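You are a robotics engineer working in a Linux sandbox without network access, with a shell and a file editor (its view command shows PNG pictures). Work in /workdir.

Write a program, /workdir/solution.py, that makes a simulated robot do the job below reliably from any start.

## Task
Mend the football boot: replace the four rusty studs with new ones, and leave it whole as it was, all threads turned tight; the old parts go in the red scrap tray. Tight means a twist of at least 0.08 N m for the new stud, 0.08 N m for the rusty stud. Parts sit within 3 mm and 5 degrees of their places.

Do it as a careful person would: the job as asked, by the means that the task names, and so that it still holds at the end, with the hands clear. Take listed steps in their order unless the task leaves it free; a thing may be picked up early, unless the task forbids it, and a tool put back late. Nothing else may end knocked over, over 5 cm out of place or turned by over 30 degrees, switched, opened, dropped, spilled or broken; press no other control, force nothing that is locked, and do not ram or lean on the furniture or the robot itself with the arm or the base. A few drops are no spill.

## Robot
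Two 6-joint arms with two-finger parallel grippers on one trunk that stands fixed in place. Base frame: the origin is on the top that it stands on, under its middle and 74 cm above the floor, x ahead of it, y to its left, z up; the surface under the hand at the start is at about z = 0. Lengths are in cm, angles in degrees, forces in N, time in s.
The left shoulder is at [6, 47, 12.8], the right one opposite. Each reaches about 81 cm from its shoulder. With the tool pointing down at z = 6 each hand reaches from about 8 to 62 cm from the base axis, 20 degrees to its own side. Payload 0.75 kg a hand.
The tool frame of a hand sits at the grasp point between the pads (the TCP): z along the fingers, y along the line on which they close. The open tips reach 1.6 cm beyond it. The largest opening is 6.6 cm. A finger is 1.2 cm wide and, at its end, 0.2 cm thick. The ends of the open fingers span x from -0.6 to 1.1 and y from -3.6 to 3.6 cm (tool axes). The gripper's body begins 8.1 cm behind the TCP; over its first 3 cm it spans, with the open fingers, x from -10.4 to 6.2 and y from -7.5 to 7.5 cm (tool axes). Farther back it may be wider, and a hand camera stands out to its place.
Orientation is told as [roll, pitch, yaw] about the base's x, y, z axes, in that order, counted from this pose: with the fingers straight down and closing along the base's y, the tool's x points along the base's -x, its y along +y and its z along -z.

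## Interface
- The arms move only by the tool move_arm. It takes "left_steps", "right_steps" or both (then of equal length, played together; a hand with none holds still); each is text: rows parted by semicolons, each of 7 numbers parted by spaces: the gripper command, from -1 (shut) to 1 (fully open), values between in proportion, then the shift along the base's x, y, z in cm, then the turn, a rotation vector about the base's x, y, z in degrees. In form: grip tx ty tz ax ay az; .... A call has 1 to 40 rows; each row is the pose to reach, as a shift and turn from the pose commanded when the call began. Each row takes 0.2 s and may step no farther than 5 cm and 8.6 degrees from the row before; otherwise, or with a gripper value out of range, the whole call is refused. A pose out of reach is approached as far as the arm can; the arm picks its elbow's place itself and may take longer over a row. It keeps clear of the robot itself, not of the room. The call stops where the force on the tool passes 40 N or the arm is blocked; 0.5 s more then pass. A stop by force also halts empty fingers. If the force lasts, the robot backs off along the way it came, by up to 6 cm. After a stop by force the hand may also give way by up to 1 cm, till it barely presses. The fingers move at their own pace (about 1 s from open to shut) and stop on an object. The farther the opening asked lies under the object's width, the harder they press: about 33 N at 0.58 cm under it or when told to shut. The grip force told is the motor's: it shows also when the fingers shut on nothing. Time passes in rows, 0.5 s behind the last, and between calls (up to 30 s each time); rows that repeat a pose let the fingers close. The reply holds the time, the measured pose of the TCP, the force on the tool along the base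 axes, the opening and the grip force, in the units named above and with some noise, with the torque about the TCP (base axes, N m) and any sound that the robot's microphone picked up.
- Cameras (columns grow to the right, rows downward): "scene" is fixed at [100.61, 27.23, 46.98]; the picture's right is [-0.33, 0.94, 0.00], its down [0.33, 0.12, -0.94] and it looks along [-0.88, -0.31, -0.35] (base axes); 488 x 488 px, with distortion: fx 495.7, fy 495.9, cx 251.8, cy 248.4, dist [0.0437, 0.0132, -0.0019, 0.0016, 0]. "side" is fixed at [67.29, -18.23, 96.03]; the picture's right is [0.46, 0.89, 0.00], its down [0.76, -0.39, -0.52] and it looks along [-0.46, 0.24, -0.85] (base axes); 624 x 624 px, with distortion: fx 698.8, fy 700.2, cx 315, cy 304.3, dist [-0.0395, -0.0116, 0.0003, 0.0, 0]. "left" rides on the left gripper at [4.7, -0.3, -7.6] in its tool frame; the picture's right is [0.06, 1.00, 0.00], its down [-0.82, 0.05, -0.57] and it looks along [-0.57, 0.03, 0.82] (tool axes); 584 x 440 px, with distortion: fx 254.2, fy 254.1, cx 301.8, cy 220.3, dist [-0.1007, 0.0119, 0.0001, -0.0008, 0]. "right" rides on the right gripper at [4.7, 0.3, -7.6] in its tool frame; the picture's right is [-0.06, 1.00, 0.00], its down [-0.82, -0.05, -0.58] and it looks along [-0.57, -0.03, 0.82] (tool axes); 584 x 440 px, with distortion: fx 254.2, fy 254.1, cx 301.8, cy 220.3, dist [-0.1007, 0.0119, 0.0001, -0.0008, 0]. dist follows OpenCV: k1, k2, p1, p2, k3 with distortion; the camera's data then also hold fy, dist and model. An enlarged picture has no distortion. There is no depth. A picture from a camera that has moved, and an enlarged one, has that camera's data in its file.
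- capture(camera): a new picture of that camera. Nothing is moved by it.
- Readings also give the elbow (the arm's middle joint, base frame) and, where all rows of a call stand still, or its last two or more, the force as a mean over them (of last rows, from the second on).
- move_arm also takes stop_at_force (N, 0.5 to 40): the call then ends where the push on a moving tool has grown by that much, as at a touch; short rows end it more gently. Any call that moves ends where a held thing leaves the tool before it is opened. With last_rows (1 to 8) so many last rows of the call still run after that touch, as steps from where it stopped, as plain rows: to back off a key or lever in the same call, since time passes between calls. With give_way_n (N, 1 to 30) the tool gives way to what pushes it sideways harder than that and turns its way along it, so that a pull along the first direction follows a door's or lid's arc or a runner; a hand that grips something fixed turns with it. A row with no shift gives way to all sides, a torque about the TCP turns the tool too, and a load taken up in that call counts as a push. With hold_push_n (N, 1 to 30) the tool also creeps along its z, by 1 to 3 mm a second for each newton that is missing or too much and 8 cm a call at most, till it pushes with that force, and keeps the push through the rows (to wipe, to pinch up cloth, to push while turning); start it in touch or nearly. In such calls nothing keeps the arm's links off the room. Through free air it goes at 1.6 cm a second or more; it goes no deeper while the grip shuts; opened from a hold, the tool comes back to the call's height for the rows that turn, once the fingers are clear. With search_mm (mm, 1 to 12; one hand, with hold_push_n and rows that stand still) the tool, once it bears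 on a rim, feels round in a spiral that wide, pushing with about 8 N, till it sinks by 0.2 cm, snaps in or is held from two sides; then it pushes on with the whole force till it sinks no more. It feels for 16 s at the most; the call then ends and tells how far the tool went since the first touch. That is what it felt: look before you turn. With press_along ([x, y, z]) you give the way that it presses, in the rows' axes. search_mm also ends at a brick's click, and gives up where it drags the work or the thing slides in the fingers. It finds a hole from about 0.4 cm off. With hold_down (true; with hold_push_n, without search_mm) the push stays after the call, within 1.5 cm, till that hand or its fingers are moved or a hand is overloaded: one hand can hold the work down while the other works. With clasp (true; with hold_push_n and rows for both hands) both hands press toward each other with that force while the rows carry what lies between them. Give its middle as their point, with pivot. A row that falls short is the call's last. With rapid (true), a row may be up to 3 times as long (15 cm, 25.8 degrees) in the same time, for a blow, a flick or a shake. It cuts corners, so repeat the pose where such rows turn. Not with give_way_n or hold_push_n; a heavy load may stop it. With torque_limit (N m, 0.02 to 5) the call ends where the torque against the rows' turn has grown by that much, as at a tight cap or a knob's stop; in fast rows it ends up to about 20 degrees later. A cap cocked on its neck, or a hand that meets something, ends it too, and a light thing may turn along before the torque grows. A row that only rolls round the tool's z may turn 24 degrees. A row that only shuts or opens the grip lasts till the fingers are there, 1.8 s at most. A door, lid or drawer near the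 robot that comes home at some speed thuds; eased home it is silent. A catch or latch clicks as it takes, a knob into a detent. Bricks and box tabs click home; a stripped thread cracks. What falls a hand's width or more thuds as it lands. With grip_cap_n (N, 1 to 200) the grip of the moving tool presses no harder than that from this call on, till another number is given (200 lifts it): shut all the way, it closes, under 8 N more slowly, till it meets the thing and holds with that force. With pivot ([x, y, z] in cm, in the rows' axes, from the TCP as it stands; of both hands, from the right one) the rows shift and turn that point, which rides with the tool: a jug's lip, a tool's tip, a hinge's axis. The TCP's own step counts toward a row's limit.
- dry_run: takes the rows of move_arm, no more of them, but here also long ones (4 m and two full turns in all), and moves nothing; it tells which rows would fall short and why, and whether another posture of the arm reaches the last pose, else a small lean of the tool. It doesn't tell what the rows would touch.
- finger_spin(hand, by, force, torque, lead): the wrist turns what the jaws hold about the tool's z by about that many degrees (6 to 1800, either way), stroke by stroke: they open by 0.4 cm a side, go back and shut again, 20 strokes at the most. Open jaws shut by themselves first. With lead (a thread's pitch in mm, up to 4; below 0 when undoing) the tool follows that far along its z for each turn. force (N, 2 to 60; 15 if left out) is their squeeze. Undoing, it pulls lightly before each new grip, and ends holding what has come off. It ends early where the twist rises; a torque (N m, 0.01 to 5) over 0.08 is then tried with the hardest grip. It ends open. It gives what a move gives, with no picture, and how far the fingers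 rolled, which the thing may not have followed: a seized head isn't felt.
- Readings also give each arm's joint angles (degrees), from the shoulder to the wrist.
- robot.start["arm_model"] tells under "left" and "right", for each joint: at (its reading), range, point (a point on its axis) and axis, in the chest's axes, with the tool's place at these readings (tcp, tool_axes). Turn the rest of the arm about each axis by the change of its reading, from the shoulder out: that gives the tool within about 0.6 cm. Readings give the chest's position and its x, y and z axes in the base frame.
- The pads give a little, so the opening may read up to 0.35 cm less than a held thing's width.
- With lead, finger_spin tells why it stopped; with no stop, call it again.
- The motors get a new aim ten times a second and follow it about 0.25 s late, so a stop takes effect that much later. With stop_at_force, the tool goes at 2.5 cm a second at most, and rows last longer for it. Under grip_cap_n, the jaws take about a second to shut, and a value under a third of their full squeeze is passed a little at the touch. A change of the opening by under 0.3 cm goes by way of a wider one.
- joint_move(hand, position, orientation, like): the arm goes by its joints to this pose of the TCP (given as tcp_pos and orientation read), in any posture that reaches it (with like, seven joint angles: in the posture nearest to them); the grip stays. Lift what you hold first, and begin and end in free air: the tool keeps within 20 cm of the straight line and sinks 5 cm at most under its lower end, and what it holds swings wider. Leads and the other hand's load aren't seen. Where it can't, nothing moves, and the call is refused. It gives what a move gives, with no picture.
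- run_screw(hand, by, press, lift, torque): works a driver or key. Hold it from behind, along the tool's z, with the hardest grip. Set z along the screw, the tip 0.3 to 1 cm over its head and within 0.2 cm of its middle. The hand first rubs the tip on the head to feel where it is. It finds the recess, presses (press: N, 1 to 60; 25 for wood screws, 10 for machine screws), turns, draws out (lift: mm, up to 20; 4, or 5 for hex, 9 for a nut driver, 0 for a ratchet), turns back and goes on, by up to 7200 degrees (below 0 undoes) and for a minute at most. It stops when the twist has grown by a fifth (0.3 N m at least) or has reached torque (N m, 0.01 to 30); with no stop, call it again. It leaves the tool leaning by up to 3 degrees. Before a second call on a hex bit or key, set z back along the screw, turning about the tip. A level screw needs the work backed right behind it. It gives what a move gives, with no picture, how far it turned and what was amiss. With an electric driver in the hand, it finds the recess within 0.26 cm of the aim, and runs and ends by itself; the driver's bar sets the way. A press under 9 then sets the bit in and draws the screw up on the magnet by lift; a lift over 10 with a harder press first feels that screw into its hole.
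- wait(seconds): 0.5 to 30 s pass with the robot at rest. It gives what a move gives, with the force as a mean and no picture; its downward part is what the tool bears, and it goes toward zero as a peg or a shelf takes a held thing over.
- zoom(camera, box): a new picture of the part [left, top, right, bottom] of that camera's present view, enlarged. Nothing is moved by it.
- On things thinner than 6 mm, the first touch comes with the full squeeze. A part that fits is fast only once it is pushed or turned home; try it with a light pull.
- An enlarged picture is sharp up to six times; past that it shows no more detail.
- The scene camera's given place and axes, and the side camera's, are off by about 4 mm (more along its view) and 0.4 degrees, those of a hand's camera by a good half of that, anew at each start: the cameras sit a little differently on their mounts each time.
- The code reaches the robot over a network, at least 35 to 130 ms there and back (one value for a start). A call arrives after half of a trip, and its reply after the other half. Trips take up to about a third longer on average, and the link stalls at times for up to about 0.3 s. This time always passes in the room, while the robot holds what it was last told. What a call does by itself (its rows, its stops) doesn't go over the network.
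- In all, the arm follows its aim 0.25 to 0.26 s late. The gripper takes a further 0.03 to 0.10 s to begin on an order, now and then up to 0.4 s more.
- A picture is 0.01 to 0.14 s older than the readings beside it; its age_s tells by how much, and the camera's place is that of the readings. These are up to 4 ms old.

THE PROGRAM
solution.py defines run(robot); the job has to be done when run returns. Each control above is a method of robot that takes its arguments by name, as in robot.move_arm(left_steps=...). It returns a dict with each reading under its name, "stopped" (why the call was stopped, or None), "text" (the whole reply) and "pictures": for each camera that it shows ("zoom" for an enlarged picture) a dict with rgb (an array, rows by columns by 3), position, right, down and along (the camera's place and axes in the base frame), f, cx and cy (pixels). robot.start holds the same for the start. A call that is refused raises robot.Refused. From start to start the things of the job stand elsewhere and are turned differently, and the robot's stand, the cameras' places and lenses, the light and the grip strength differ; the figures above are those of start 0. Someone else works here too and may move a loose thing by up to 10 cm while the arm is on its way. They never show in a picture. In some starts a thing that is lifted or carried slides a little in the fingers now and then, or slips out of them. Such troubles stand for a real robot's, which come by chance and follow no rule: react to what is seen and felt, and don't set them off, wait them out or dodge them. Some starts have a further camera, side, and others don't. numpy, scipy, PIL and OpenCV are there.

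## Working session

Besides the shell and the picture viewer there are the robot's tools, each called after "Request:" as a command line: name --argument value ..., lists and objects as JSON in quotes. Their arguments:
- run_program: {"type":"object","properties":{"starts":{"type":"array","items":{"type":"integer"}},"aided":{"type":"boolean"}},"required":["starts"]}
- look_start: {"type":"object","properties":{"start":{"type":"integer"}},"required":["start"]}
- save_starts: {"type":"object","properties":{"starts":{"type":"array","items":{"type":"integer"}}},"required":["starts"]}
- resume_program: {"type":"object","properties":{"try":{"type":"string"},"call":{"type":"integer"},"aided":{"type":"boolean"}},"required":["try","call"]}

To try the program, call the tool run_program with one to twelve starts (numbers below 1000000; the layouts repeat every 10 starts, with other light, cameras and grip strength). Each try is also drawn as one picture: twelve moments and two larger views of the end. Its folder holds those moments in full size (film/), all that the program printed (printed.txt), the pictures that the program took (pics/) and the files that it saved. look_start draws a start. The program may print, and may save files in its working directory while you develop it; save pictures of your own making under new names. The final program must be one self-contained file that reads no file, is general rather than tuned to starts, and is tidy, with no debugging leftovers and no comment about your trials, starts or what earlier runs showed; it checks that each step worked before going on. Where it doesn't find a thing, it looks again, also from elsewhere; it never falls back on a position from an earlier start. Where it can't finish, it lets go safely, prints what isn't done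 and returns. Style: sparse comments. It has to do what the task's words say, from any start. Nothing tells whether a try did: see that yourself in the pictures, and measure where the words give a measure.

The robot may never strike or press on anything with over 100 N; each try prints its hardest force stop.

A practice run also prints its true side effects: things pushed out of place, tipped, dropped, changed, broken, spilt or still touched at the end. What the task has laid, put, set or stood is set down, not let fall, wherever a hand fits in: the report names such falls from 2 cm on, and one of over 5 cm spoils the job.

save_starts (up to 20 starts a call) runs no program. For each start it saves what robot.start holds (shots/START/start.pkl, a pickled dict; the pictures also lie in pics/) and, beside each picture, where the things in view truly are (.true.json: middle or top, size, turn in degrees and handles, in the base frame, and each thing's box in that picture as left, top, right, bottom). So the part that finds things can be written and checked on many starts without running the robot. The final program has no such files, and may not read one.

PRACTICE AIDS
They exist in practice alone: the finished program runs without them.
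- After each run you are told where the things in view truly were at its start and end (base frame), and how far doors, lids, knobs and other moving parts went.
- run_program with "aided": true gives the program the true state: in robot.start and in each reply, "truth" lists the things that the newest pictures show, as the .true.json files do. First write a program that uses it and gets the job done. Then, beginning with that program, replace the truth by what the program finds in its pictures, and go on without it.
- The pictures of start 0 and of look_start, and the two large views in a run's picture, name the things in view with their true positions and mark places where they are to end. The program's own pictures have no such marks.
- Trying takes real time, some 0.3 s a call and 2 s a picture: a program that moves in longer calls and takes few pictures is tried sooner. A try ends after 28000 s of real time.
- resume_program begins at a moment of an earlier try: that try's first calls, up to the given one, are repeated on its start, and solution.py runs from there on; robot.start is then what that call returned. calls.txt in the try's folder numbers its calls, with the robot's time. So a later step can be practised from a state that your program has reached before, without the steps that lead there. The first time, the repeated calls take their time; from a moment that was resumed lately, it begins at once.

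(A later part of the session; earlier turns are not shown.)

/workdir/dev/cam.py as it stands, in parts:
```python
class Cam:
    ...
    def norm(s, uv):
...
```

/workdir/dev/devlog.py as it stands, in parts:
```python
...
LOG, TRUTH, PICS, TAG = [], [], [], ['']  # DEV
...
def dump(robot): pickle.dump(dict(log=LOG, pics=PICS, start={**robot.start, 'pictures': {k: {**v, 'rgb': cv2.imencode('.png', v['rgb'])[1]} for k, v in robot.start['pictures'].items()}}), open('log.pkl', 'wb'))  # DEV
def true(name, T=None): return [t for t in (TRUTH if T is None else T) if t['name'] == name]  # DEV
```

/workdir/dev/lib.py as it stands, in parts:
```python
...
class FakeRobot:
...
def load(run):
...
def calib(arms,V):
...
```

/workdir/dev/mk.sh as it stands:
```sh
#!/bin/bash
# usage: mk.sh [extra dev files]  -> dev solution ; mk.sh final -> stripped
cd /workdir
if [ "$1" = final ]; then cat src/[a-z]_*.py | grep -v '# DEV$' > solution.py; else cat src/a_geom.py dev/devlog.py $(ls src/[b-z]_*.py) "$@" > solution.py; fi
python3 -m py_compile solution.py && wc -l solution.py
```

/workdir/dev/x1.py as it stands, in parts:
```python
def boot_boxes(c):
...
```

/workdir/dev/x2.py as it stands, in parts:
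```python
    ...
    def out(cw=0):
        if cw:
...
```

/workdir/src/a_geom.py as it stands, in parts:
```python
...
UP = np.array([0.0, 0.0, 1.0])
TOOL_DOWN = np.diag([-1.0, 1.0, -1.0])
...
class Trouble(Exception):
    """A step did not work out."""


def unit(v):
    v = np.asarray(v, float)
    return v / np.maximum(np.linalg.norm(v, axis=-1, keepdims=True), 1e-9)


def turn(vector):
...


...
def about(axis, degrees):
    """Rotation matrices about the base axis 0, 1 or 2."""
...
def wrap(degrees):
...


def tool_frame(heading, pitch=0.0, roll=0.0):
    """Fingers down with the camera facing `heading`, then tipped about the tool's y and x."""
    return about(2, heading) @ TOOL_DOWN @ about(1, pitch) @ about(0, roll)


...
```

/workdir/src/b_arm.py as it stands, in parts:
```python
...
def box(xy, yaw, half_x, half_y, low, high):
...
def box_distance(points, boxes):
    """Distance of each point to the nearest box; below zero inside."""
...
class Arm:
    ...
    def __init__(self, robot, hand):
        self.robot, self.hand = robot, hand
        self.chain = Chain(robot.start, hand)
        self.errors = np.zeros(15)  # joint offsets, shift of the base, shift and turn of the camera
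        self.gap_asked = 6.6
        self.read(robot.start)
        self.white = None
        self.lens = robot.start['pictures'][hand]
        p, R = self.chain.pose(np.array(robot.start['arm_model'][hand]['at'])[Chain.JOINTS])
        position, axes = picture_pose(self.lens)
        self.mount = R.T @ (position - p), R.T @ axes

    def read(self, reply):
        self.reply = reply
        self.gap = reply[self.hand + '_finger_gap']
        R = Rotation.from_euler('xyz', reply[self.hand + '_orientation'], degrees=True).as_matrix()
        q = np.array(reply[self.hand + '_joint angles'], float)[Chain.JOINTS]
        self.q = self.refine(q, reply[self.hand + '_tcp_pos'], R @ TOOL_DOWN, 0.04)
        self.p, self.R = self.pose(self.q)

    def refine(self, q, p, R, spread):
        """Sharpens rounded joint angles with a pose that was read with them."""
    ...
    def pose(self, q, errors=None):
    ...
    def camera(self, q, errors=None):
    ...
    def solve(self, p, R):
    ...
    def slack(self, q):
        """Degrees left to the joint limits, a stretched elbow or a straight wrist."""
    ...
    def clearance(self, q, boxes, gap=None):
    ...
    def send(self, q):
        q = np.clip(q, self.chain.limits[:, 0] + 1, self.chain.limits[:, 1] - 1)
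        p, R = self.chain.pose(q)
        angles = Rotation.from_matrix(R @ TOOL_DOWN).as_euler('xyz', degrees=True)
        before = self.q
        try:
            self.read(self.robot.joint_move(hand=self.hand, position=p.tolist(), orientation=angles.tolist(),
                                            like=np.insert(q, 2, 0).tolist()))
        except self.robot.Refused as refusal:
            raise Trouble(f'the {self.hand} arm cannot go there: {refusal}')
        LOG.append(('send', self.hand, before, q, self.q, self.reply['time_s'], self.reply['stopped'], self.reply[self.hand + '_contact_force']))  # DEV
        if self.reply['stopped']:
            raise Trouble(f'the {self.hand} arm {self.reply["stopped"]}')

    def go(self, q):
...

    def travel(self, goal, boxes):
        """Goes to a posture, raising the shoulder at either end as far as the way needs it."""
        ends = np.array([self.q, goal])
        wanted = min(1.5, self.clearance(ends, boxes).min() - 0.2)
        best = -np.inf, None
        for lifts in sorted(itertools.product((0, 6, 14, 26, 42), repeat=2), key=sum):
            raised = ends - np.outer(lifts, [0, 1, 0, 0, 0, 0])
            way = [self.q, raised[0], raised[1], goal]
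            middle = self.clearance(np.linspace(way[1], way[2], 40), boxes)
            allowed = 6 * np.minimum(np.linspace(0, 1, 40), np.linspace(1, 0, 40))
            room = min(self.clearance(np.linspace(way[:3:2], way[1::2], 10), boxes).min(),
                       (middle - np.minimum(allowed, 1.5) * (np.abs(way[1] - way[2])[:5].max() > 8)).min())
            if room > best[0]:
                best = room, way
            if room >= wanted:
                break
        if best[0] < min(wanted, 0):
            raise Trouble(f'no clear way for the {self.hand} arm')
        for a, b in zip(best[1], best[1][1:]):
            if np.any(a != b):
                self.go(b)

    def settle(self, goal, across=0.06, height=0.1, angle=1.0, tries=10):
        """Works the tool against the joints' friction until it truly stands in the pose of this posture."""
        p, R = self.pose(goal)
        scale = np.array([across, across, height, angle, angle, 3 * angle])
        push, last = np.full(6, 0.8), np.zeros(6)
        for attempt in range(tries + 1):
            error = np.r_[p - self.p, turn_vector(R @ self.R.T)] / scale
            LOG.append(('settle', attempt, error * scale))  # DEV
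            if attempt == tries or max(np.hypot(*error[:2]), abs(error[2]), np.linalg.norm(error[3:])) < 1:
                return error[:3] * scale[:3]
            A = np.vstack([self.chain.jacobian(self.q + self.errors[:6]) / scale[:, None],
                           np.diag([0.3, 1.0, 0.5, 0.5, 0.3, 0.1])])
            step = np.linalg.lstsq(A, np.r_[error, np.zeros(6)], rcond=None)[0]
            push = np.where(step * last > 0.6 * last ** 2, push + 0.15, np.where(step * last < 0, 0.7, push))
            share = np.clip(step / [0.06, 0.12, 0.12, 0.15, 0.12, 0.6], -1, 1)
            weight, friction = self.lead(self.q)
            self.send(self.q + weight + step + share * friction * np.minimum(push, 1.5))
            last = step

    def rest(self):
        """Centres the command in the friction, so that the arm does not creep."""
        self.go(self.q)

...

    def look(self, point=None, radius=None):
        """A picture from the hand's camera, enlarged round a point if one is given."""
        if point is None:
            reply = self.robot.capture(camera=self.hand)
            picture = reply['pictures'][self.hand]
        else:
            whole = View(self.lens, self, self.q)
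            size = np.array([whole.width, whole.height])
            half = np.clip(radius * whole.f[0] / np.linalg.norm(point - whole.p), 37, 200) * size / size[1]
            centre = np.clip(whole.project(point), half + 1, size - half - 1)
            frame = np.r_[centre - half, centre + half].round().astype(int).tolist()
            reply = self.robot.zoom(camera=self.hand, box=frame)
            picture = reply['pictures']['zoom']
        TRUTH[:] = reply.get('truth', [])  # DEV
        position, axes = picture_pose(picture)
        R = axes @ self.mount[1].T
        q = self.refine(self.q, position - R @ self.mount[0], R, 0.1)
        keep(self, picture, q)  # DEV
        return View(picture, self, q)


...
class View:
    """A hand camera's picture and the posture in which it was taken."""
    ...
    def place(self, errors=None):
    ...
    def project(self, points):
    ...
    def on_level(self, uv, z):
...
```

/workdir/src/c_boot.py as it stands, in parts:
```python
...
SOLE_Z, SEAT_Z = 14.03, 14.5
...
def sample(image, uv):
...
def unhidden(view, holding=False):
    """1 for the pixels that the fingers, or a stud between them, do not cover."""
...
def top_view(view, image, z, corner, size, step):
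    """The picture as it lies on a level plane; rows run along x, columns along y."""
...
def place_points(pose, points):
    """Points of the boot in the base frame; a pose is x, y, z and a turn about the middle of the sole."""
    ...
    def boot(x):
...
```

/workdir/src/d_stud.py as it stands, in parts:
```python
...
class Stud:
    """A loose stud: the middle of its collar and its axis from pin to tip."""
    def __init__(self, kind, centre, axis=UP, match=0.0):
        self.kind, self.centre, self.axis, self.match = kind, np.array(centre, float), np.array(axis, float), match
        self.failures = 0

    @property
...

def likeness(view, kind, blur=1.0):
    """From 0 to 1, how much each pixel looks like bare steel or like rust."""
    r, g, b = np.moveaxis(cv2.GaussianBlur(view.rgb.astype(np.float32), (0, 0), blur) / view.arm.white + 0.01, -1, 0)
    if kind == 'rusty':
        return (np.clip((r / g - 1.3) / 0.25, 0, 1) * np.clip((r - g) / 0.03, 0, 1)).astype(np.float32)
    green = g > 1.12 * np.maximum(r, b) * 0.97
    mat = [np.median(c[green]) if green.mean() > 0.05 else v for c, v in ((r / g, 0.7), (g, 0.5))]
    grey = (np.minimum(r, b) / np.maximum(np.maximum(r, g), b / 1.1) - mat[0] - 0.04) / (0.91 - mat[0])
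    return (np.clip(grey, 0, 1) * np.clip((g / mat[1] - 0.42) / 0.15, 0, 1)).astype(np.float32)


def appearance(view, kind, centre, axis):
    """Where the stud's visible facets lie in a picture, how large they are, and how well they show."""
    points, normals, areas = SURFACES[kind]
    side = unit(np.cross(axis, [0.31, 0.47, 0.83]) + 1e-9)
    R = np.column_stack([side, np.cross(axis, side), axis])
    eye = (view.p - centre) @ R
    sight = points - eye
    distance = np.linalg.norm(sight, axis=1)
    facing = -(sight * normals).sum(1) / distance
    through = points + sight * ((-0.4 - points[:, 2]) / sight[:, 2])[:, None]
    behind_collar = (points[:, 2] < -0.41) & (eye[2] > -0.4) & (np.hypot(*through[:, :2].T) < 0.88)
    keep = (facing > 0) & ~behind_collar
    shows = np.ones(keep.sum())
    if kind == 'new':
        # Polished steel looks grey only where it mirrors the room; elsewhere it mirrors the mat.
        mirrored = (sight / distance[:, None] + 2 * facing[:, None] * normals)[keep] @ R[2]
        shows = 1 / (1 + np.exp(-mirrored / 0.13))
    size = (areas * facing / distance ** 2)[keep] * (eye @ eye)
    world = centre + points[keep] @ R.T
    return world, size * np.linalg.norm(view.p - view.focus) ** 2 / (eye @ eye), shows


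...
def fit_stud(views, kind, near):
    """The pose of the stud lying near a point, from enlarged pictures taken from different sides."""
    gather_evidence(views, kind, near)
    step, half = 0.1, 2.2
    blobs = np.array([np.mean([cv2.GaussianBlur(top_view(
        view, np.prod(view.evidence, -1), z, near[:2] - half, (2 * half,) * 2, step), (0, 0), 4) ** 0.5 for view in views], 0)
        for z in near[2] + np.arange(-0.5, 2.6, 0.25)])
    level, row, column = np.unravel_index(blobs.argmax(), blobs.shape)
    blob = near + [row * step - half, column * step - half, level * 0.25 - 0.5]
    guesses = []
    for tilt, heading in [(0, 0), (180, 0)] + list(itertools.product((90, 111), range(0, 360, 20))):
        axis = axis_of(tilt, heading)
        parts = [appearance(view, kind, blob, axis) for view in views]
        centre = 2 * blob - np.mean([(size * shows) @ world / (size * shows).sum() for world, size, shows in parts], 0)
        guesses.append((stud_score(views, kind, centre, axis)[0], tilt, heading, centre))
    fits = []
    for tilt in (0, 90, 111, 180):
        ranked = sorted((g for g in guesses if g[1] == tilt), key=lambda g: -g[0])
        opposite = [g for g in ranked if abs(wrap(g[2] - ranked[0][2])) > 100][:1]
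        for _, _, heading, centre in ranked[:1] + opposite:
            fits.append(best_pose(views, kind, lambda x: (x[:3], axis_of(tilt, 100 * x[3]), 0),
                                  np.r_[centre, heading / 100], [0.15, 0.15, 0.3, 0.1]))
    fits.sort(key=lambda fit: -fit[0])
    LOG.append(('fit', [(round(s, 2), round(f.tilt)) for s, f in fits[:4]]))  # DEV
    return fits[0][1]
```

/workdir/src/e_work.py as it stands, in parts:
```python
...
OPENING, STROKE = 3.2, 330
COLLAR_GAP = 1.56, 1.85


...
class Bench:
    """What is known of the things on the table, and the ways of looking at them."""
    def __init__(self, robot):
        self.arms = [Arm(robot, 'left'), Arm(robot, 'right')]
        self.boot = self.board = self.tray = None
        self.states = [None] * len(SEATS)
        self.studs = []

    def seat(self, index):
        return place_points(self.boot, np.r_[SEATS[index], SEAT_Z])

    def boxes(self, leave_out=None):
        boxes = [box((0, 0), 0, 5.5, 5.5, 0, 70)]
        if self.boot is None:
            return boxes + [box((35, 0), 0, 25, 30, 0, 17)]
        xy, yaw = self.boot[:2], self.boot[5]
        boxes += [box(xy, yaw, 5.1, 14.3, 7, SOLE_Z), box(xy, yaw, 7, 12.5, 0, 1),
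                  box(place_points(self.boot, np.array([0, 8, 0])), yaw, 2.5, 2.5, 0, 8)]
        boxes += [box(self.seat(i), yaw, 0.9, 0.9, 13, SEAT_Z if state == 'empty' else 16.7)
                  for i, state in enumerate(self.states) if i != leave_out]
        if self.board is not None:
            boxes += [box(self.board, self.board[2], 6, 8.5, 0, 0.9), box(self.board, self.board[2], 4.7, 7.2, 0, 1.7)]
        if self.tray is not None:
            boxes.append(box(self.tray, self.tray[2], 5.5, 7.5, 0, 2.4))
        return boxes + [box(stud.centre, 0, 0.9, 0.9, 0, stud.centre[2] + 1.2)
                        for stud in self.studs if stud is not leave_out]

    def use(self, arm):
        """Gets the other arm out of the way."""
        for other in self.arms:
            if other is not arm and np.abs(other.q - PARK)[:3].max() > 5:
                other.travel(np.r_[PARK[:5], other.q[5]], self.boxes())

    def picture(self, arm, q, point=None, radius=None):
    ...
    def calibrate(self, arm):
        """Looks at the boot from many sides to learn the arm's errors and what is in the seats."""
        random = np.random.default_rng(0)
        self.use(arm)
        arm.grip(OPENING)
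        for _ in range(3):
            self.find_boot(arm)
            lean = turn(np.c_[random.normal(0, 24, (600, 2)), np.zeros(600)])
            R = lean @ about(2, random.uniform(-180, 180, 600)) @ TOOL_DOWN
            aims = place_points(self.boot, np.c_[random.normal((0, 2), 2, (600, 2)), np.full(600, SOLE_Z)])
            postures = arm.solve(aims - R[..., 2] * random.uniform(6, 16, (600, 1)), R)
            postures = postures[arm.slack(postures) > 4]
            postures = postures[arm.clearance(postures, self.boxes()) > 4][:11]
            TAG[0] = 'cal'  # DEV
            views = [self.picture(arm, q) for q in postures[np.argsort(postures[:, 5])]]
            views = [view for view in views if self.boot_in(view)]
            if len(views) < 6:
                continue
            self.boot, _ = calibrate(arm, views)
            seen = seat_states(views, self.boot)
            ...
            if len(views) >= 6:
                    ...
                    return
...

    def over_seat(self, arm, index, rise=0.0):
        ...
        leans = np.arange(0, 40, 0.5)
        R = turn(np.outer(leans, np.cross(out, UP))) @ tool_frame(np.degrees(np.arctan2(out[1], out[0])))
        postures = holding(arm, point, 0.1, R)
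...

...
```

```bash
cd /workdir; sed -n '/^seat/,$p' runs/019_start0/printed.txt | cut -c1-150 | head -150
```

```text
seat [29.55  9.93 14.51]
CAP 8 1.7 8.8
offset 0 0 (0, 0)
    z [1.6  1.44 1.31 1.04 1.04] dxy [0.05 0.05] [1.0, -0.3, 8.5] 1.66
       ([29.7, 9.8, 15.6], 0, -17.0) [32.0, -0.7, 7.3]
        nudge [1, 0, 0] [0.01 0.   0.  ] [-6.7, 7.3, -2.0]
        nudge [1, 0, 0] [0.01 0.   0.  ] [-6.0, 7.9, -1.8]
        nudge [-1, 0, 0] [0.01 0.   0.01] [9.3, -10.8, 2.4]
        nudge [-1, 0, 0] [0.01 0.02 0.01] [8.1, -10.2, -0.4]
        nudge [-1, 0, 0] [-0.03  0.02  0.02] [7.3, -9.2, -0.3]
        nudge [1, 0, 0] [0.04 0.01 0.01] [-3.5, 3.3, -1.4]
        nudge [0, 1, 0] [0.01 0.05 0.02] [6.0, -11.6, 1.3]
        nudge [0, 1, 0] [0.02 0.06 0.01] [8.6, -14.7, 3.3]
        nudge [0, -1, 0] [-0.   -0.01  0.03] [-4.3, 8.1, -1.7]
        nudge [0, -1, 0] [ 0.02 -0.03  0.04] [-8.1, 13.7, -4.7]
       ([29.8, 9.8, 15.6], 0, -17.0) [32.0, -0.7, 7.3]
    lift after 0 [0.27 0.54 0.67 0.82] [1.1, -1.0, -4.8] 1.66
offset -0.4 0 (0, 0)
    z [1.51 1.41 1.2  1.03 1.03] dxy [0.03 0.04] [-0.2, 1.1, 6.4] 1.66
       ([29.3, 9.8, 15.6], 2, -17.0) [32.0, -0.7, 7.3]
        nudge [1, 0, 0] [ 0.02 -0.02  0.01] [-3.8, 4.5, -0.7]
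        nudge [1, 0, 0] [ 0.09 -0.    0.03] [-4.6, 5.8, -2.1]
        nudge [-1, 0, 0] [-0.09 -0.05  0.04] [5.6, -8.7, 1.3]
        nudge [-1, 0, 0] [-0.27 -0.07  0.03] [3.6, -5.1, -0.8]
        nudge [-1, 0, 0] [-0.34 -0.02  0.01] [7.2, -9.8, 3.4]
        nudge [1, 0, 0] [-0.22  0.    0.04] [-4.5, 5.7, -3.3]
        nudge [0, 1, 0] [-0.25  0.11  0.03] [4.6, -8.5, 0.8]
        nudge [0, 1, 0] [-0.25  0.22  0.04] [4.8, -9.0, 1.2]
        nudge [0, -1, 0] [-0.36  0.1   0.02] [-3.8, 7.6, -2.2]
        nudge [0, -1, 0] [-0.43 -0.05  0.06] [-5.6, 8.9, -2.2]
       ([28.9, 9.8, 15.6], 2, -17.0) [32.0, -0.7, 7.3]
    lift after 0 [0.21 0.37 0.58 0.72] [-0.3, 0.2, -5.5] 1.66
offset 0 -0.17 (0, 0)
    STOP ed its limit at 40 N (the read
    z [1.52 1.3  1.13 1.01 1.01] dxy [0.04 0.18] [1.7, 1.2, 9.0] 1.7
       ([29.7, 9.8, 15.6], 0, -20.0) [32.0, -0.7, 7.3]
    lift after 10 [0.15 0.26 0.33 0.39] [-2.2, 3.3, -13.9] 1.7
    again [0.63 0.73 0.87 0.9 ]
offset 0 0.17 (0, 0)
    z [1.53 1.47 1.44 1.39 1.39] dxy [-0.01 -0.14] [1.3, -5.6, 9.7] 1.66
       ([29.7, 9.9, 15.6], 0, -17.0) [32.0, -0.7, 7.3]
    lift after 25 [0.15 0.21 0.27 0.31] [0.1, -0.8, -10.2] 1.66
    again [0.53 0.77 0.86 0.96]
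offset 0.17 0 (0, 0)
    z [1.98 2.   2.   1.99 1.99] dxy [ 0.03 -0.  ] [1.0, -0.6, 7.3] 1.44
       ([29.7, 9.8, 15.6], 0, -3.0) [32.0, -0.7, 7.3]
    STOP ol; the commanded pose is now 
    lift after 60 [0.41 0.58 0.69 0.84] [0.3, 0.4, -5.1] 0.0
offset 0 0 (6, 0)
    z [2.54 2.6  2.6  2.59 2.59] dxy [-0.01 -0.08] [-6.2, 8.6, -3.6] 0.0
       ([29.7, 9.8, 15.5], 0, -42.0) [32.0, -0.7, 7.3]
    lift after 0 [0.22 0.5  0.73 0.98] [-1.5, 2.1, -5.9] 0.0
offset 0 0 (12, 0)
    z [2.55 2.59 2.59 2.59 2.59] dxy [ 0.06 -0.04] [-5.1, 10.4, -2.0] 0.0
       ([29.7, 9.8, 15.5], 0, -42.0) [32.0, -0.7, 7.3]
    lift after 0 [0.25 0.56 0.8  1.  ] [-1.6, 2.3, -5.4] 0.0
offset 0 0 (0, 6)
    z [2.5  2.56 2.56 2.56 2.56] dxy [0.08 0.22] [-6.9, 7.1, -2.0] 0.0
       ([29.7, 9.8, 15.5], 0, -42.0) [32.0, -0.7, 7.3]
    lift after 0 [0.17 0.41 0.65 0.89] [-1.0, 1.5, -6.2] 0.0
CAP 200 0.0 25.3
offset 0 0 (0, 0)
    z [2.52 2.59 2.59 2.58 2.59] dxy [-0.1   0.02] [-4.5, 7.5, -2.6] 0.0
       ([29.7, 9.8, 15.5], 0, -43.0) [32.0, -0.7, 7.3]
        nudge [1, 0, 0] [ 0.06 -0.03  0.02] [-4.3, 4.2, -1.8]
        nudge [1, 0, 0] [ 0.17 -0.01  0.06] [-5.7, 6.7, -4.1]
        nudge [-1, 0, 0] [ 0.02 -0.12  0.08] [4.4, -7.0, 1.0]
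        nudge [-1, 0, 0] [-0.22 -0.17  0.06] [4.7, -7.1, 0.4]
        nudge [-1, 0, 0] [-0.34 -0.16 -0.01] [7.4, -9.3, 3.6]
        nudge [1, 0, 0] [-0.32 -0.16 -0.02] [-5.1, 6.5, -1.3]
        nudge [0, 1, 0] [-0.36  0.03 -0.02] [6.8, -10.1, 2.9]
        nudge [0, 1, 0] [-0.43  0.24 -0.02] [6.1, -11.4, 2.9]
        nudge [0, -1, 0] [-0.53  0.09 -0.  ] [-4.2, 9.0, -2.4]
        nudge [0, -1, 0] [-0.6 -0.1  0.1] [-5.3, 9.1, -3.8]
       ([29.7, 9.8, 15.5], 0, -43.0) [32.0, -0.7, 7.3]
    lift after 0 [0.21 0.34 0.46 0.63] [0.1, -0.3, -4.9] 0.0
offset -0.4 0 (0, 0)
    z [2.51 2.55 2.55 2.54 2.54] dxy [0.09 0.04] [-4.4, 5.2, -0.9] 0.0
       ([29.7, 9.8, 15.5], 0, -43.0) [32.0, -0.7, 7.3]
        nudge [1, 0, 0] [ 0.04 -0.    0.01] [-3.9, 5.5, -1.7]
        nudge [1, 0, 0] [0.11 0.01 0.04] [-5.1, 7.3, -2.9]
        nudge [-1, 0, 0] [-0.1  -0.05  0.07] [3.5, -5.2, 0.4]
        nudge [-1, 0, 0] [-0.32 -0.02  0.02] [3.5, -4.4, -0.5]
        nudge [-1, 0, 0] [-0.5  -0.01 -0.06] [6.8, -8.4, 2.7]
        nudge [1, 0, 0] [-0.43 -0.03 -0.08] [-4.1, 6.6, -1.9]
        nudge [0, 1, 0] [-0.43  0.08 -0.09] [5.4, -9.2, 1.5]
        nudge [0, 1, 0] [-0.43  0.19 -0.17] [6.7, -10.3, 2.1]
        nudge [0, -1, 0] [-0.52  0.05 -0.16] [-5.7, 8.8, -2.1]
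        nudge [0, -1, 0] [-0.57 -0.08 -0.1 ] [-4.3, 9.0, -2.8]
       ([29.7, 9.8, 15.5], 0, -43.0) [32.0, -0.7, 7.3]
    lift after 0 [0.2  0.39 0.54 0.65] [-0.5, 0.8, -5.9] 0.0
offset 0 -0.17 (0, 0)
    z [2.54 2.56 2.54 2.53 2.54] dxy [ 0.2  -0.03] [-5.9, 7.2, -2.6] 0.0
       ([29.7, 9.8, 15.5], 0, -43.0) [32.0, -0.7, 7.3]
    lift after 10 [0.24 0.42 0.6  0.78] [-0.6, 0.0, -5.7] 0.0
offset 0 0.17 (0, 0)
    z [2.53 2.56 2.57 2.56 2.56] dxy [0.11 0.15] [-5.9, 8.5, -3.7] 0.0
       ([29.7, 9.8, 15.5], 0, -40.0) [32.0, -0.7, 7.3]
    lift after 25 [0.19 0.37 0.58 0.82] [-1.2, 0.9, -5.2] 0.0
offset 0.17 0 (0, 0)
    z [2.56 2.57 2.57 2.56 2.55] dxy [0.14 0.02] [-1.5, 3.4, 2.7] 0.0
       ([29.7, 9.8, 15.5], 0, -34.0) [32.0, -0.7, 7.3]
    lift after 60 [0.21 0.42 0.6  0.76] [-0.1, 0.5, -5.1] 0.0
offset 0 0 (6, 0)
    z [2.55 2.58 2.59 2.58 2.58] dxy [-0.02 -0.12] [-5.4, 8.9, -2.5] 0.0
       ([29.7, 9.8, 15.6], 0, -29.0) [32.0, -0.7, 7.3]
    lift after 0 [0.22 0.48 0.75 1.01] [-1.0, 1.6, -5.4] 0.0
offset 0 0 (12, 0)
    z [2.55 2.59 2.6  2.59 2.58] dxy [ 0.06 -0.01] [-5.8, 12.0, -3.5] 0.0
       ([29.7, 9.8, 15.6], 0, -29.0) [32.0, -0.7, 7.3]
    lift after 0 [0.3  0.5  0.72 0.94] [-2.3, 2.0, -5.7] 0.0
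offset 0 0 (0, 6)
    z [2.51 2.58 2.57 2.56 2.59] dxy [0.14 0.23] [-4.2, 5.6, -1.3] 0.0
       ([29.7, 9.8, 15.6], 0, -29.0) [32.0, -0.7, 7.3]
    lift after 0 [0.21 0.48 0.77 1.08] [-1.2, 1.6, -5.2] 0.0
offset 0 0 (18, 0)
    z [2.55 2.59 2.6  2.6  2.6 ] dxy [-0.09 -0.15] [-4.7, 10.1, -2.6] 0.0
       ([29.7, 9.8, 15.6], 0, -30.0) [32.0, -0.7, 7.3]
    lift after 0 [0.17 0.32 0.47 0.63] [0.2, 1.1, -5.8] 0.0
offset 0 0 (25, 0)
    z [2.54 2.58 2.57 2.57 2.56] dxy [ 0.05 -0.11] [-5.2, 12.0, -2.4] 0.0
       ([29.7, 9.8, 15.5], 0, -32.0) [32.0, -0.7, 7.3]
    lift after 0 [0.21 0.47 0.91 1.21] [-0.9, 4.0, -4.6] 0.0
offset 0 0 (0, 0)
    z [2.55 2.55 2.55 2.56 2.56] dxy [-0.1   0.14] [-3.6, 4.4, -0.7] 0.0
       ([29.7, 9.8, 15.5], 0, -38.0) [32.0, -0.7, 7.3]
      settle 1 [ 0.05  0.01 -0.2 ] -> [ 0.03  0.01 -0.06  0.15  0.2   0.07]
   gripped      t=501.8 [29.53  9.91 16.78] q6 165 gap 1.63 F [0.4, -0.2, -0.5] M [-0.01, 0.14, -0.03]  []
   turned       t=505.2 [29.5   9.9  16.73] q6 -164 gap 1.63 F [3.2, -7.2, 6.4] M [0.43, 0.07, 0.0]  []
      settle 1 [-0.02  0.03  0.13] -> [-0.04 -0.01 -0.01 -0.1   0.02  0.07]
   gripped      t=514.0 [29.55  9.89 16.68] q6 165 gap 1.63 F [-1.0, 1.0, -0.5] M [-0.07, 0.04, 0.0]  []
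   turned       t=517.3 [29.53  9.9  16.57] q6 -164 gap 1.63 F [4.9, -8.4, 5.1] M [0.28, 0.08, 0.05]  []
      settle 2 [-0.04  0.01  0.21] -> [-0.04  0.01  0.04 -0.08  0.13  0.06]
   gripped      t=527.1 [29.52  9.87 16.53] q6 165 gap 1.63 F [0.3, -0.9, 1.9] M [0.02, 0.07, 0.01]  []
   turned       t=530.5 [29.56  9.87 16.47] q6 -164 gap 1.63 F [3.6, -7.5, 5.1] M [0.34, 0.11, 0.0]  []
      settle 1 [-0.05  0.03  0.19] -> [-0.01 -0.03  0.07 -0.05 -0.18 -0.13]
   gripped      t=539.2 [29.53  9.91 16.45] q6 165 gap 1.63 F [-0.2, -0.9, -0.2] M [0.04, 0.11, -0.03]  []
   turned       t=542.6 [29.56  9.89 16.37] q6 -164 gap 1.63 F [4.1, -8.4, 3.5] M [0.28, -0.02, 0.02]  []
      settle 2 [-0.03  0.04  0.22] -> [-0.03 -0.   -0.05 -0.04  0.05 -0.02]
   gripped      t=552.0 [29.52  9.87 16.49] q6 165 gap 1.63 F [2.4, -5.2, 2.8] M [0.14, 0.16, 0.0]  []
   turned       t=554.7 [29.5   9.86 16.47] q6 -47 gap 1.63 F [2.5, -4.5, 2.4] M [0.25, 0.18, -0.05] stopped in row 11 (left hand): the torque grew by
   extra        t=555.9 [29.51  9.86 16.47] q6 -54 gap 1.63 F [0.0, 1.0, -0.1] M [-0.14, -0.33, 0.14]  []
   extra        t=557.1 [29.51  9.86 16.46] q6 -64 gap 1.63 F [-4.0, 5.1, -2.7] M [-0.29, -0.35, 0.18]  []
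   extra        t=558.3 [29.51  9.88 16.47] q6 -74 gap 1.63 F [-2.5, 1.9, 0.2] M [-0.26, -0.36, 0.3]  []
   extra        t=559.5 [29.63  9.95 16.46] q6 -84 gap 1.66 F [-1.9, 2.5, -0.1] M [0.05, -0.12, 0.21]  []
([29.7, 9.8, 15.1], 0, -110.0)
```

```bash
cd /workdir; python3 - <<'E'
s=open('src/a_geom.py').read()
s=s.replace('''    """A step did not work out."""
''','''    """A step did not work out."""


class Bump(Trouble):
    """A move was stopped by a touch."""
''')
s=s.replace('''def tool_frame(heading, pitch=0.0, roll=0.0):
    """Fingers down with the camera facing `heading`, then tipped about the tool's y and x."""
    return about(2, heading) @ TOOL_DOWN @ about(1, pitch) @ about(0, roll)
''','''def bearing(v):
    return np.degrees(np.arctan2(v[..., 1], v[..., 0]))


def grid(*values):
    """All combinations of the values, as one flat array for each of them."""
    return [a.ravel() for a in np.meshgrid(*values, indexing='ij')]


def tool_frame(heading, pitch=0.0):
    """Fingers down with the camera on the side of `heading`, then tipped so that the camera rises."""
    return about(2, heading) @ TOOL_DOWN @ about(1, pitch)


def lean_of(R):
    return np.degrees(np.arccos(np.clip(-R[..., 2, 2], -1, 1)))
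''')
open('src/a_geom.py','w').write(s)

s=open('src/b_arm.py').read()
s=s.replace("        self.white = None\n","        self.command, self.white = self.q, None\n")
s=s.replace("""        if self.reply['stopped']:
            raise Trouble(f'the {self.hand} arm {self.reply["stopped"]}')
""","""        self.command = self.q if self.reply['stopped'] else q
        if self.reply['stopped']:
            raise Bump(f'the {self.hand} arm {self.reply["stopped"]}')
""")
a=s.index("    def travel(self"); b=s.index("    def settle(self")
s=s[:a]+'''    def exits(self, q, boxes, room):
        """Postures on the way up from this one that are reached without coming nearer to anything."""
        p, R = self.pose(q)
        shifts = np.vstack([np.outer((5, 11, 18), way) for way in (UP, -R[:, 2], unit(UP - R[:, 2]))])
        raised = self.solve(p + shifts, R)
        raised[:, 5] = q[5] + wrap(raised[:, 5] - q[5])
        raised = np.vstack([q, raised[self.slack(raised) > -2]])
        raised = np.vstack([raised - np.array([0, lift, 0, 0, 0, 0]) for lift in (0, 12, 28)])
        return raised[self.clearance(np.linspace(q, raised, 8), boxes).min(0) >= room]

    def travel(self, goal, boxes):
        """Goes to a posture, first rising at either end as far as the way needs it."""
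        ends = np.minimum(self.clearance(np.array([self.q, goal]), boxes) - 0.25, 2)
        swing = np.minimum(np.abs(goal - self.q)[:5].max() / 10, 2)

        def clear(a, b):
            part = np.linspace(0, 1, int(np.clip(np.abs(a - b).max() / 2, 8, 60)))
            wanted = np.minimum(ends[0] + 6 * part, ends[1] + 6 * (1 - part)).clip(max=max(swing, ends.min()))
            return (self.clearance(a + np.outer(part, b - a), boxes) >= wanted).all()

        way = self.q, goal
        if not clear(*way):
            ways = itertools.product(self.exits(self.q, boxes, ends[0]), self.exits(goal, boxes, ends[1]))
            ways = sorted(ways, key=lambda w: np.abs(np.diff([self.q, *w, goal], axis=0))[:, :5].max(1).sum())
            way = next((w for w in ways[:40] + ways[40::6] if clear(*w)), None)
            if way is None:
                raise Trouble(f'no clear way for the {self.hand} arm')
        for before, q in zip((self.q, *way), (*way, goal)):
            if np.any(q != before):
                self.go(q)

'''+s[b:]
s=s.replace("def settle(self, goal, across=0.06, height=0.1, angle=1.0, tries=10):","def settle(self, goal, across=0.06, height=0.1, angle=1.0, tries=8, push=0.8):")
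s=s.replace("push, last = np.full(6, 0.8), np.zeros(6)","last = np.zeros(6)")
s=s.replace("                return error[:3] * scale[:3]\n","                return np.linalg.norm(p - self.p)\n")
a=s.index("    def rest(self"); b=s.index("    def look(self")
s=s[:a]+'''    def creep(self, place, R, step, limit):
        """Feels its way up or down over a place; whether it was held back before going `limit` far."""
        start, stalls = self.p[2], 0
        while stalls < 2 and abs(self.p[2] - start) < limit:
            z = self.p[2]
            try:
                self.settle(self.solve(np.r_[place[:2], z + step], R), tries=1, push=1.0)
            except Bump:
                return True
            stalls = stalls + 1 if (self.p[2] - z) / step < 0.25 else 0
        return stalls == 2

    def rest(self):
        """Centres the command in the friction, so that the arm does not creep."""
        self.go(self.q)

    def rows(self, turns, **options):
        """Rolls the tool about its own axis, clockwise as seen from behind."""
        axis, grip = self.chain.pose(self.command)[1][:, 2], self.gap_asked / 3.3 - 1
        text = '; '.join('{:.4f} 0 0 0 {:.4f} {:.4f} {:.4f}'.format(grip, *(axis * angle)) for angle in turns)
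        try:
            self.read(self.robot.move_arm(**{self.hand + '_steps': text}, **options))
        except self.robot.Refused as refusal:
            raise Trouble(f'the {self.hand} wrist cannot turn: {refusal}')
        LOG.append(('rows', self.hand, turns[-1], self.gap_asked, self.q, self.reply['time_s'], self.reply['stopped'], self.gap, self.twist))  # DEV
        rolled = self.command + np.r_[np.zeros(5), turns[-1] * self.chain.sign[5]]
        self.command = self.q if self.reply['stopped'] else rolled
        return self.reply['stopped']

    def roll(self, angle, **options):
        return self.rows(np.linspace(0, angle, int(abs(angle) / 23.8) + 2)[1:], **options)

    def grip(self, gap):
        self.gap_asked = gap
        self.rows([0])

'''+s[b:]
s=s.replace("        self.p, self.R = self.pose(self.q)\n","        self.p, self.R = self.pose(self.q)\n        self.twist = -self.R[:, 2] @ reply[self.hand + '_torque']\n")
open('src/b_arm.py','w').write(s)

s=open('src/d_stud.py').read()
a=s.index("def likeness("); b=s.index("def appearance(")
s=s[:a]+'''def likeness(view, kind, blur=1.0):
    """From 0 to 1, how much each pixel looks like bare steel, rust, the board's wood or the red tray."""
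    r, g, b = np.moveaxis(cv2.GaussianBlur(view.rgb.astype(np.float32), (0, 0), blur) / view.arm.white + 0.01, -1, 0)
    if kind == 'rusty':
        tests = (r / g - 1.4) / 0.2, (g / b - 1.08) / 0.12, (r - g) / 0.03
    elif kind == 'board':
        tests = (r / g - 0.95) / 0.15, (1.6 - r / g) / 0.1, (g / b - 1.15) / 0.1, (g - 0.1) / 0.05
    elif kind == 'tray':
        tests = (r / g - 1.3) / 0.3, (r - g) / 0.05
    else:
        green = g > 1.09 * np.maximum(r, b)
        mat = [np.median(c[green]) if green.mean() > 0.05 else v for c, v in ((r / g, 0.7), (g, 0.5))]
        grey = np.minimum(r, b) / np.maximum(np.maximum(r, g), b / 1.1)
        tests = (grey - mat[0] - 0.04) / (0.91 - mat[0]), (g / mat[1] - 0.42) / 0.15
    return np.prod(np.clip(tests, 0, 1), 0).astype(np.float32)


'''+s[b:]
s+='''

def spot_studs(view, kind):
    """Points on the table where a picture shows a spot of a stud's colour and size."""
    evidence = likeness(view, kind, 0.7) * unhidden(view)
    _, _, stats, middles = cv2.connectedComponentsWithStats((evidence > 0.45).astype(np.uint8))
    points = view.on_level(middles[1:], 1.3)
    scale = view.f[0] / ((points - view.p) @ view.R[:, 2])
    area, size = stats[1:, 4] / scale ** 2, stats[1:, 2:4].max(1) / scale
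    return points[(area > 0.25) & (size < 3.8) & (size ** 2 < 7 * area)]


def fit_rectangle(views, kind, z, half, near=None):
    """Middle and yaw of the board or the tray, or None."""
    maps = [np.dstack([likeness(view, kind) - 0.5, np.ones_like(view.rgb[..., 0])]).astype(np.float32)
            * unhidden(view, view.gap < 2.2)[..., None] for view in views]
    found = np.array([32, 0, 0]) if near is None else near
    for step, reach, yaws in ((0.6, 72, np.arange(-90, 90, 6)), (0.15, 13.5, np.arange(-6, 6.1, 1.5))):
        votes, seen = np.moveaxis(sum(top_view(view, image, z, found[:2] - reach, (2 * reach,) * 2, step)
                                      for view, image in zip(views, maps)), -1, 0)
        votes = (votes / np.maximum(seen, 1)).astype(np.float32)
        n = int(12 / step)
        cells = np.stack(np.meshgrid(*[np.arange(-n, n + 1) * step] * 2, indexing='ij'), -1)
        fits = []
        for yaw in found[2] + yaws:
            outside = (np.abs(cells @ about(2, yaw)[:2, :2]) - half).max(-1)
            pattern = np.clip(-outside / step, -1, 1) * (outside < 1.5)
            inside = cv2.matchTemplate(np.maximum(votes, 0), (outside < 0).astype(np.float32), cv2.TM_CCORR)
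            score = cv2.matchTemplate(votes, pattern.astype(np.float32), cv2.TM_CCORR) + 0.5 * inside
            _, best, _, (column, row) = cv2.minMaxLoc(score)
            fits.append((best, 2 * inside[row, column] * step ** 2, (row + n) * step, (column + n) * step, yaw))
        _, area, x, y, yaw = max(fits)
        if area < 0.25 * 4 * half[0] * half[1]:
            return None
        found = np.array([found[0] - reach + x, found[1] - reach + y, yaw])
    return found
'''
open('src/d_stud.py','w').write(s)

s=open('src/e_work.py').read()
s=s.replace("np.degrees(np.arctan2(out[1], out[0]))","bearing(out)")
s=s.replace("""COLLAR_GAP = 1.56, 1.85
""","""COLLAR_GAP = 1.54, 1.85
BOARD, TRAY = np.array([6, 8.5]), np.array([5.5, 7.5])
TABLE = np.array([(4, -56), (64, 56)])
""")
a=s.index("    def boxes(self"); b=s.index("    def use(self")
s=s[:a]+'''    def boot_boxes(self):
        parts = ((-4.6, 5.1, 5, 7, SOLE_Z), (6.3, 4, 6, 7, SOLE_Z), (0, 2.7, 14.3, 7, SOLE_Z), (-10, 4, 2, 7, SOLE_Z),
                 (8, 2.5, 2.5, 0, 8), (0, 7, 12.5, 0, 1))
        return [box(place_points(self.boot, np.array([0, y, SOLE_Z])), self.boot[5], *size) for y, *size in parts]

    def boxes(self, leave_out=None):
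        """Everything that a hand must keep clear of, but for one stud, seat or the tray."""
        boxes = [box((0, 0), 0, 5.5, 5.5, 0, 70)] + [box(arm.chain.shoulder, 0, 9, 9, 0, 8) for arm in self.arms]
        if self.boot is None:
            return boxes + [box((35, 0), 0, 25, 30, 0, 17)]
        boxes += self.boot_boxes() + [box(self.seat(i), 0, 0.9, 0.9, 13, SEAT_Z if state == 'empty' else 16.5)
                                      for i, state in enumerate(self.states) if i != leave_out]
        if self.board is not None:
            boxes += [box(self.board, self.board[2], *BOARD, 0, 0.9), box(self.board, self.board[2], *BOARD - 1.5, 0, 1.7)]
        if self.tray is not None and leave_out != 'tray':
            boxes.append(box(self.tray, self.tray[2], *TRAY, 0, 2.4))
        return boxes + [box(stud.centre, 0, 0.85, 0.85, 0, stud.centre[2] + 1)
                        for stud in self.studs if stud is not leave_out]

    def in_sight(self, eye, points):
        """Which points on the table are seen past the boot."""
        part = np.clip((np.array([6, 9, 12, 15, 16.5]) - 1) / (eye[..., 2, None] - 1), 0, 1)
        line = points[..., None, :] + part[..., None] * (eye - points)[..., None, :]
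        return box_distance(line, self.boot_boxes()).min(-1) > 1.3

'''+s[b:]
s+='''
    def lookouts(self, arm):
        """Postures from which, together, this arm's side of the table is seen twice."""
        side = np.sign(arm.chain.shoulder[1])
        x, y, heading, pitch = self.random.uniform((10, -8, -180, -10), (52, 42, 180, 20), (500, 4)).T
        postures = arm.solve(np.c_[x, y * side, np.full(500, 25)], tool_frame(heading, pitch))
        postures = postures[arm.slack(postures) > 3]
        postures = postures[arm.clearance(postures, self.boxes()) > 4][:150]
        x, y = grid(np.arange(10, 60, 3), side * np.arange(-10, 50, 3))
        cells = np.c_[x, y, np.ones(len(x))]
        free, seen = unhidden(View(arm.lens, arm, arm.q)), []
        for q in postures:
            view = View(arm.lens, arm, q)
            steep = (unit(view.p - cells)[:, 2] > 0.7) & (unit(cells - view.p) @ view.R[:, 2] > 0.6)
            seen.append(steep & (sample(free, view.project(cells)) > 0.99) & self.in_sight(view.p, cells))
        worth, chosen = np.ones(len(cells)), []
        for _ in range(7):
            best = np.argmax(np.dot(seen, worth))
            chosen.append(postures[best])
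            worth[seen[best]] *= 0.3
            seen[best] = np.zeros(len(cells), bool)
        return sorted(chosen, key=lambda q: q[5] * np.sign(-arm.q[5]))

    def survey(self, arm):
        """Looks over this arm's side of the table for the board, the tray and loose studs."""
        self.use(arm)
        arm.grip(OPENING)
        TAG[0] = 'survey'  # DEV
        self.take_stock([self.picture(arm, q) for q in self.lookouts(arm)])

    def take_stock(self, views):
        board, tray = fit_rectangle(views, 'board', 0.9, BOARD), fit_rectangle(views, 'tray', 2, TRAY)
        self.board = self.board if board is None else board
        self.tray = self.tray if tray is None else tray
        free = [unhidden(view) for view in views]

        def watchers(point):
            return np.array([sample(mask, view.project(point[None]))[0] > 0.99 and self.in_sight(view.p, point)
                             and unit(view.p - point)[2] > 0.62 and unit(point - view.p) @ view.R[:, 2] > 0.55
                             for view, mask in zip(views, free)])

        studs = []
        for kind in ('new', 'rusty'):
            spots = [(k, p) for k, view in enumerate(views) for p in spot_studs(view, kind)
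                     if (p[:2] > TABLE[0]).all() and (p[:2] < TABLE[1]).all() and watchers(p)[k]]
            while spots:
                groups = [[s for s in spots if np.linalg.norm(s[1] - p) < 1.4] for _, p in spots]
                group = max(groups, key=len)
                spots = [s for s in spots if not any(s is member for member in group)]
                point, votes = np.mean([p for _, p in group], 0), len({k for k, _ in group})
                share = votes / max(watchers(point).sum(), 1.5)
                if share >= 0.45 and all(np.linalg.norm(point[:2] - s.centre[:2]) > 1.7 for s in studs):
                    studs.append(Stud(kind, np.r_[point[:2], 0.9]))
                    studs[-1].promise = share + 0.1 * votes
        unseen = [stud for stud in self.studs if watchers(stud.centre).sum() < 2]
        self.studs = studs + [stud for stud in unseen if all(np.linalg.norm(stud.centre - s.centre) > 2 for s in studs)]
        print('  stock', self.board, self.tray, [(s.kind, s.centre[:2], round(s.promise, 2)) for s in self.studs])  # DEV

    def viewpoints(self, arm, point):
        """Three postures that look at a point from close by and from different sides."""
        heading, lean, way, distance = grid(np.arange(0, 360, 30) + self.random.uniform(0, 30), (0, 18, 36),
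                                            range(0, 360, 60), (6, 10, 16))
        R = turn(np.c_[np.cos(np.radians(way)), np.sin(np.radians(way)), 0 * way] * lean[:, None]) @ tool_frame(heading)
        postures = arm.solve(point - R[..., 2] * distance[:, None], R)
        eyes = point + R @ arm.mount[0] - R[..., 2] * distance[:, None]
        good = np.flatnonzero((arm.slack(postures) > 2) & ((lean > 0) | (way == 0)) & self.in_sight(eyes, point))
        good = good[arm.clearance(postures[good], self.boxes()) > 2]
        sights = unit(eyes[good] - point)
        worth, chosen = -0.02 * distance[good] - 0.004 * lean[good] - 2 * np.abs(sights[:, 2] - 0.9), []
        for _ in range(min(3, len(good))):
            best = np.argmax(worth)
            chosen.append(postures[good[best]])
            worth = worth - np.maximum(0.65 - np.linalg.norm(sights - sights[best], axis=1), 0) * 2
        return sorted(chosen, key=lambda q: q[5] * np.sign(-arm.q[5]))

    def inspect(self, arm, stud):
        """Finds out exactly how a stud lies; False if it is not there."""
        self.use(arm)
        arm.grip(OPENING)
        TAG[0] = 'stud'  # DEV
        views = [self.picture(arm, q, stud.centre, 3.2) for q in self.viewpoints(arm, stud.centre)]
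        if len(views) < 3:
            raise Trouble('a stud lies out of reach')
        fit = fit_stud(views, stud.kind, np.r_[stud.centre[:2], 0.9])
        print('  inspect', arm.hand, stud.kind, fit.centre, 'tilt %.0f %.0f match %.2f' % (fit.tilt, bearing(fit.axis), fit.match), LOG[-1][1], nearest(stud.kind, fit.centre))  # DEV
        stud.centre, stud.axis, stud.match, stud.views = fit.centre, fit.axis, fit.match, views
        return fit.match > 0.45
'''
s=s.replace("""        self.studs = []

""","""        self.studs = []
        self.random = np.random.default_rng(0)

""").replace("        random = np.random.default_rng(0)\n","        random = self.random\n")
open('src/e_work.py','w').write(s)
s=open('src/d_stud.py').read()
s=s.replace("        self.failures = 0\n","        self.promise, self.views = 1.0, []\n").replace("[(round(s, 2), round(f.tilt)) for s, f in fits[:4]]","[(round(float(s), 2), round(f.tilt)) for s, f in fits[:4]]")
open('src/d_stud.py','w').write(s)
E
cat >> dev/devlog.py <<'E'
def nearest(kind, P): return min([(round(float(np.linalg.norm(np.array(t['centre']) - P)), 2), t['centre'], t['tilt'], t['yaw']) for t in true(kind + ' stud')], default=None)  # DEV
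E
cat > dev/x3.py <<'E'


def run(robot):
    try: main(robot)
    finally: dump(robot)
def main(robot):
    B=Bench(robot)
    for a in B.arms[::-1]:
        B.calibrate(a); B.survey(a); print(a.reply['time_s'])
    for s in sorted(B.studs,key=lambda s:-s.promise)[:6]:
        a=B.arms[0] if s.centre[1]>-2 else B.arms[1]
        try: B.inspect(a,s)
        except Trouble as e: print(e)
    print(a.reply['time_s'])
E
dev/mk.sh dev/x3.py; cat > dev/t7.py <<'E'
exec(open('dev/lib.py').read())
import time
d,arms,V=load('016_start4'); out=calib(arms,V)
B=Bench(FakeRobot(d['start'])); B.arms=list(arms.values()); B.boot=out['left']; B.states=['rusty','new','rusty','rusty','new','rusty']
for h,a in arms.items():
    t=time.time(); B.take_stock([v for v in V if v.tag=='survey' and v.hand==h]); print(time.time()-t)
    t=time.time(); Q=B.lookouts(a); print(np.array([a.pose(q)[0] for q in Q]).round().tolist(),time.time()-t)
a=arms['left']
for s in B.studs:
    t=time.time(); Q=B.viewpoints(a,s.centre); print(s.centre,np.array([a.camera(q)[0]-s.centre for q in Q]).round().tolist(),time.time()-t)
E
python3 dev/t7.py
```

```text
999 solution.py
  stock [36.05 32.7  -1.5 ] None [('new', array([26.6 , 28.49]), np.float64(1.2)), ('new', array([44.11, 28.34]), 0.77), ('new', array([49.01, 24.08]), 0.77)]
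0.2035965919494629
[[21.0, -0.0, 25.0], [23.0, 26.0, 25.0], [28.0, 18.0, 25.0], [48.0, 30.0, 25.0], [26.0, 37.0, 25.0], [45.0, 13.0, 25.0], [51.0, 21.0, 25.0]] 0.2844235897064209
  stock [36.05 32.7  -1.5 ] [ 39.35 -25.95   4.5 ] [('new', array([32.69, -8.02]), np.float64(0.6)), ('rusty', array([ 44.37, -19.41]), 0.77), ('new', array([26.6 , 28.49]), np.float64(1.2)), ('new', array([44.11, 28.34]), 0.77), ('new', array([49.01, 24.08]), 0.77)]
0.18452048301696777
[[37.0, -17.0, 25.0], [40.0, -12.0, 25.0], [18.0, -13.0, 25.0], [35.0, -14.0, 25.0], [12.0, -14.0, 25.0], [48.0, -32.0, 25.0], [31.0, -29.0, 25.0]] 0.2836294174194336
[32.69 -8.02  0.9 ] [[-9.0, -0.0, 22.0], [-13.0, 3.0, 12.0], [-5.0, 5.0, 17.0]] 0.023589134216308594
[ 44.37 -19.41   0.9 ] [] 0.0035576820373535156
[26.6  28.49  0.9 ] [[-1.0, -5.0, 13.0], [-8.0, 3.0, 11.0], [1.0, 5.0, 13.0]] 0.1633458137512207
[44.11 28.34  0.9 ] [[1.0, -6.0, 13.0], [-8.0, -0.0, 12.0], [-1.0, 6.0, 13.0]] 0.14872026443481445
[49.01 24.08  0.9 ] [[1.0, -6.0, 13.0], [-8.0, -0.0, 12.0], [2.0, 6.0, 12.0]] 0.1232905387878418
```

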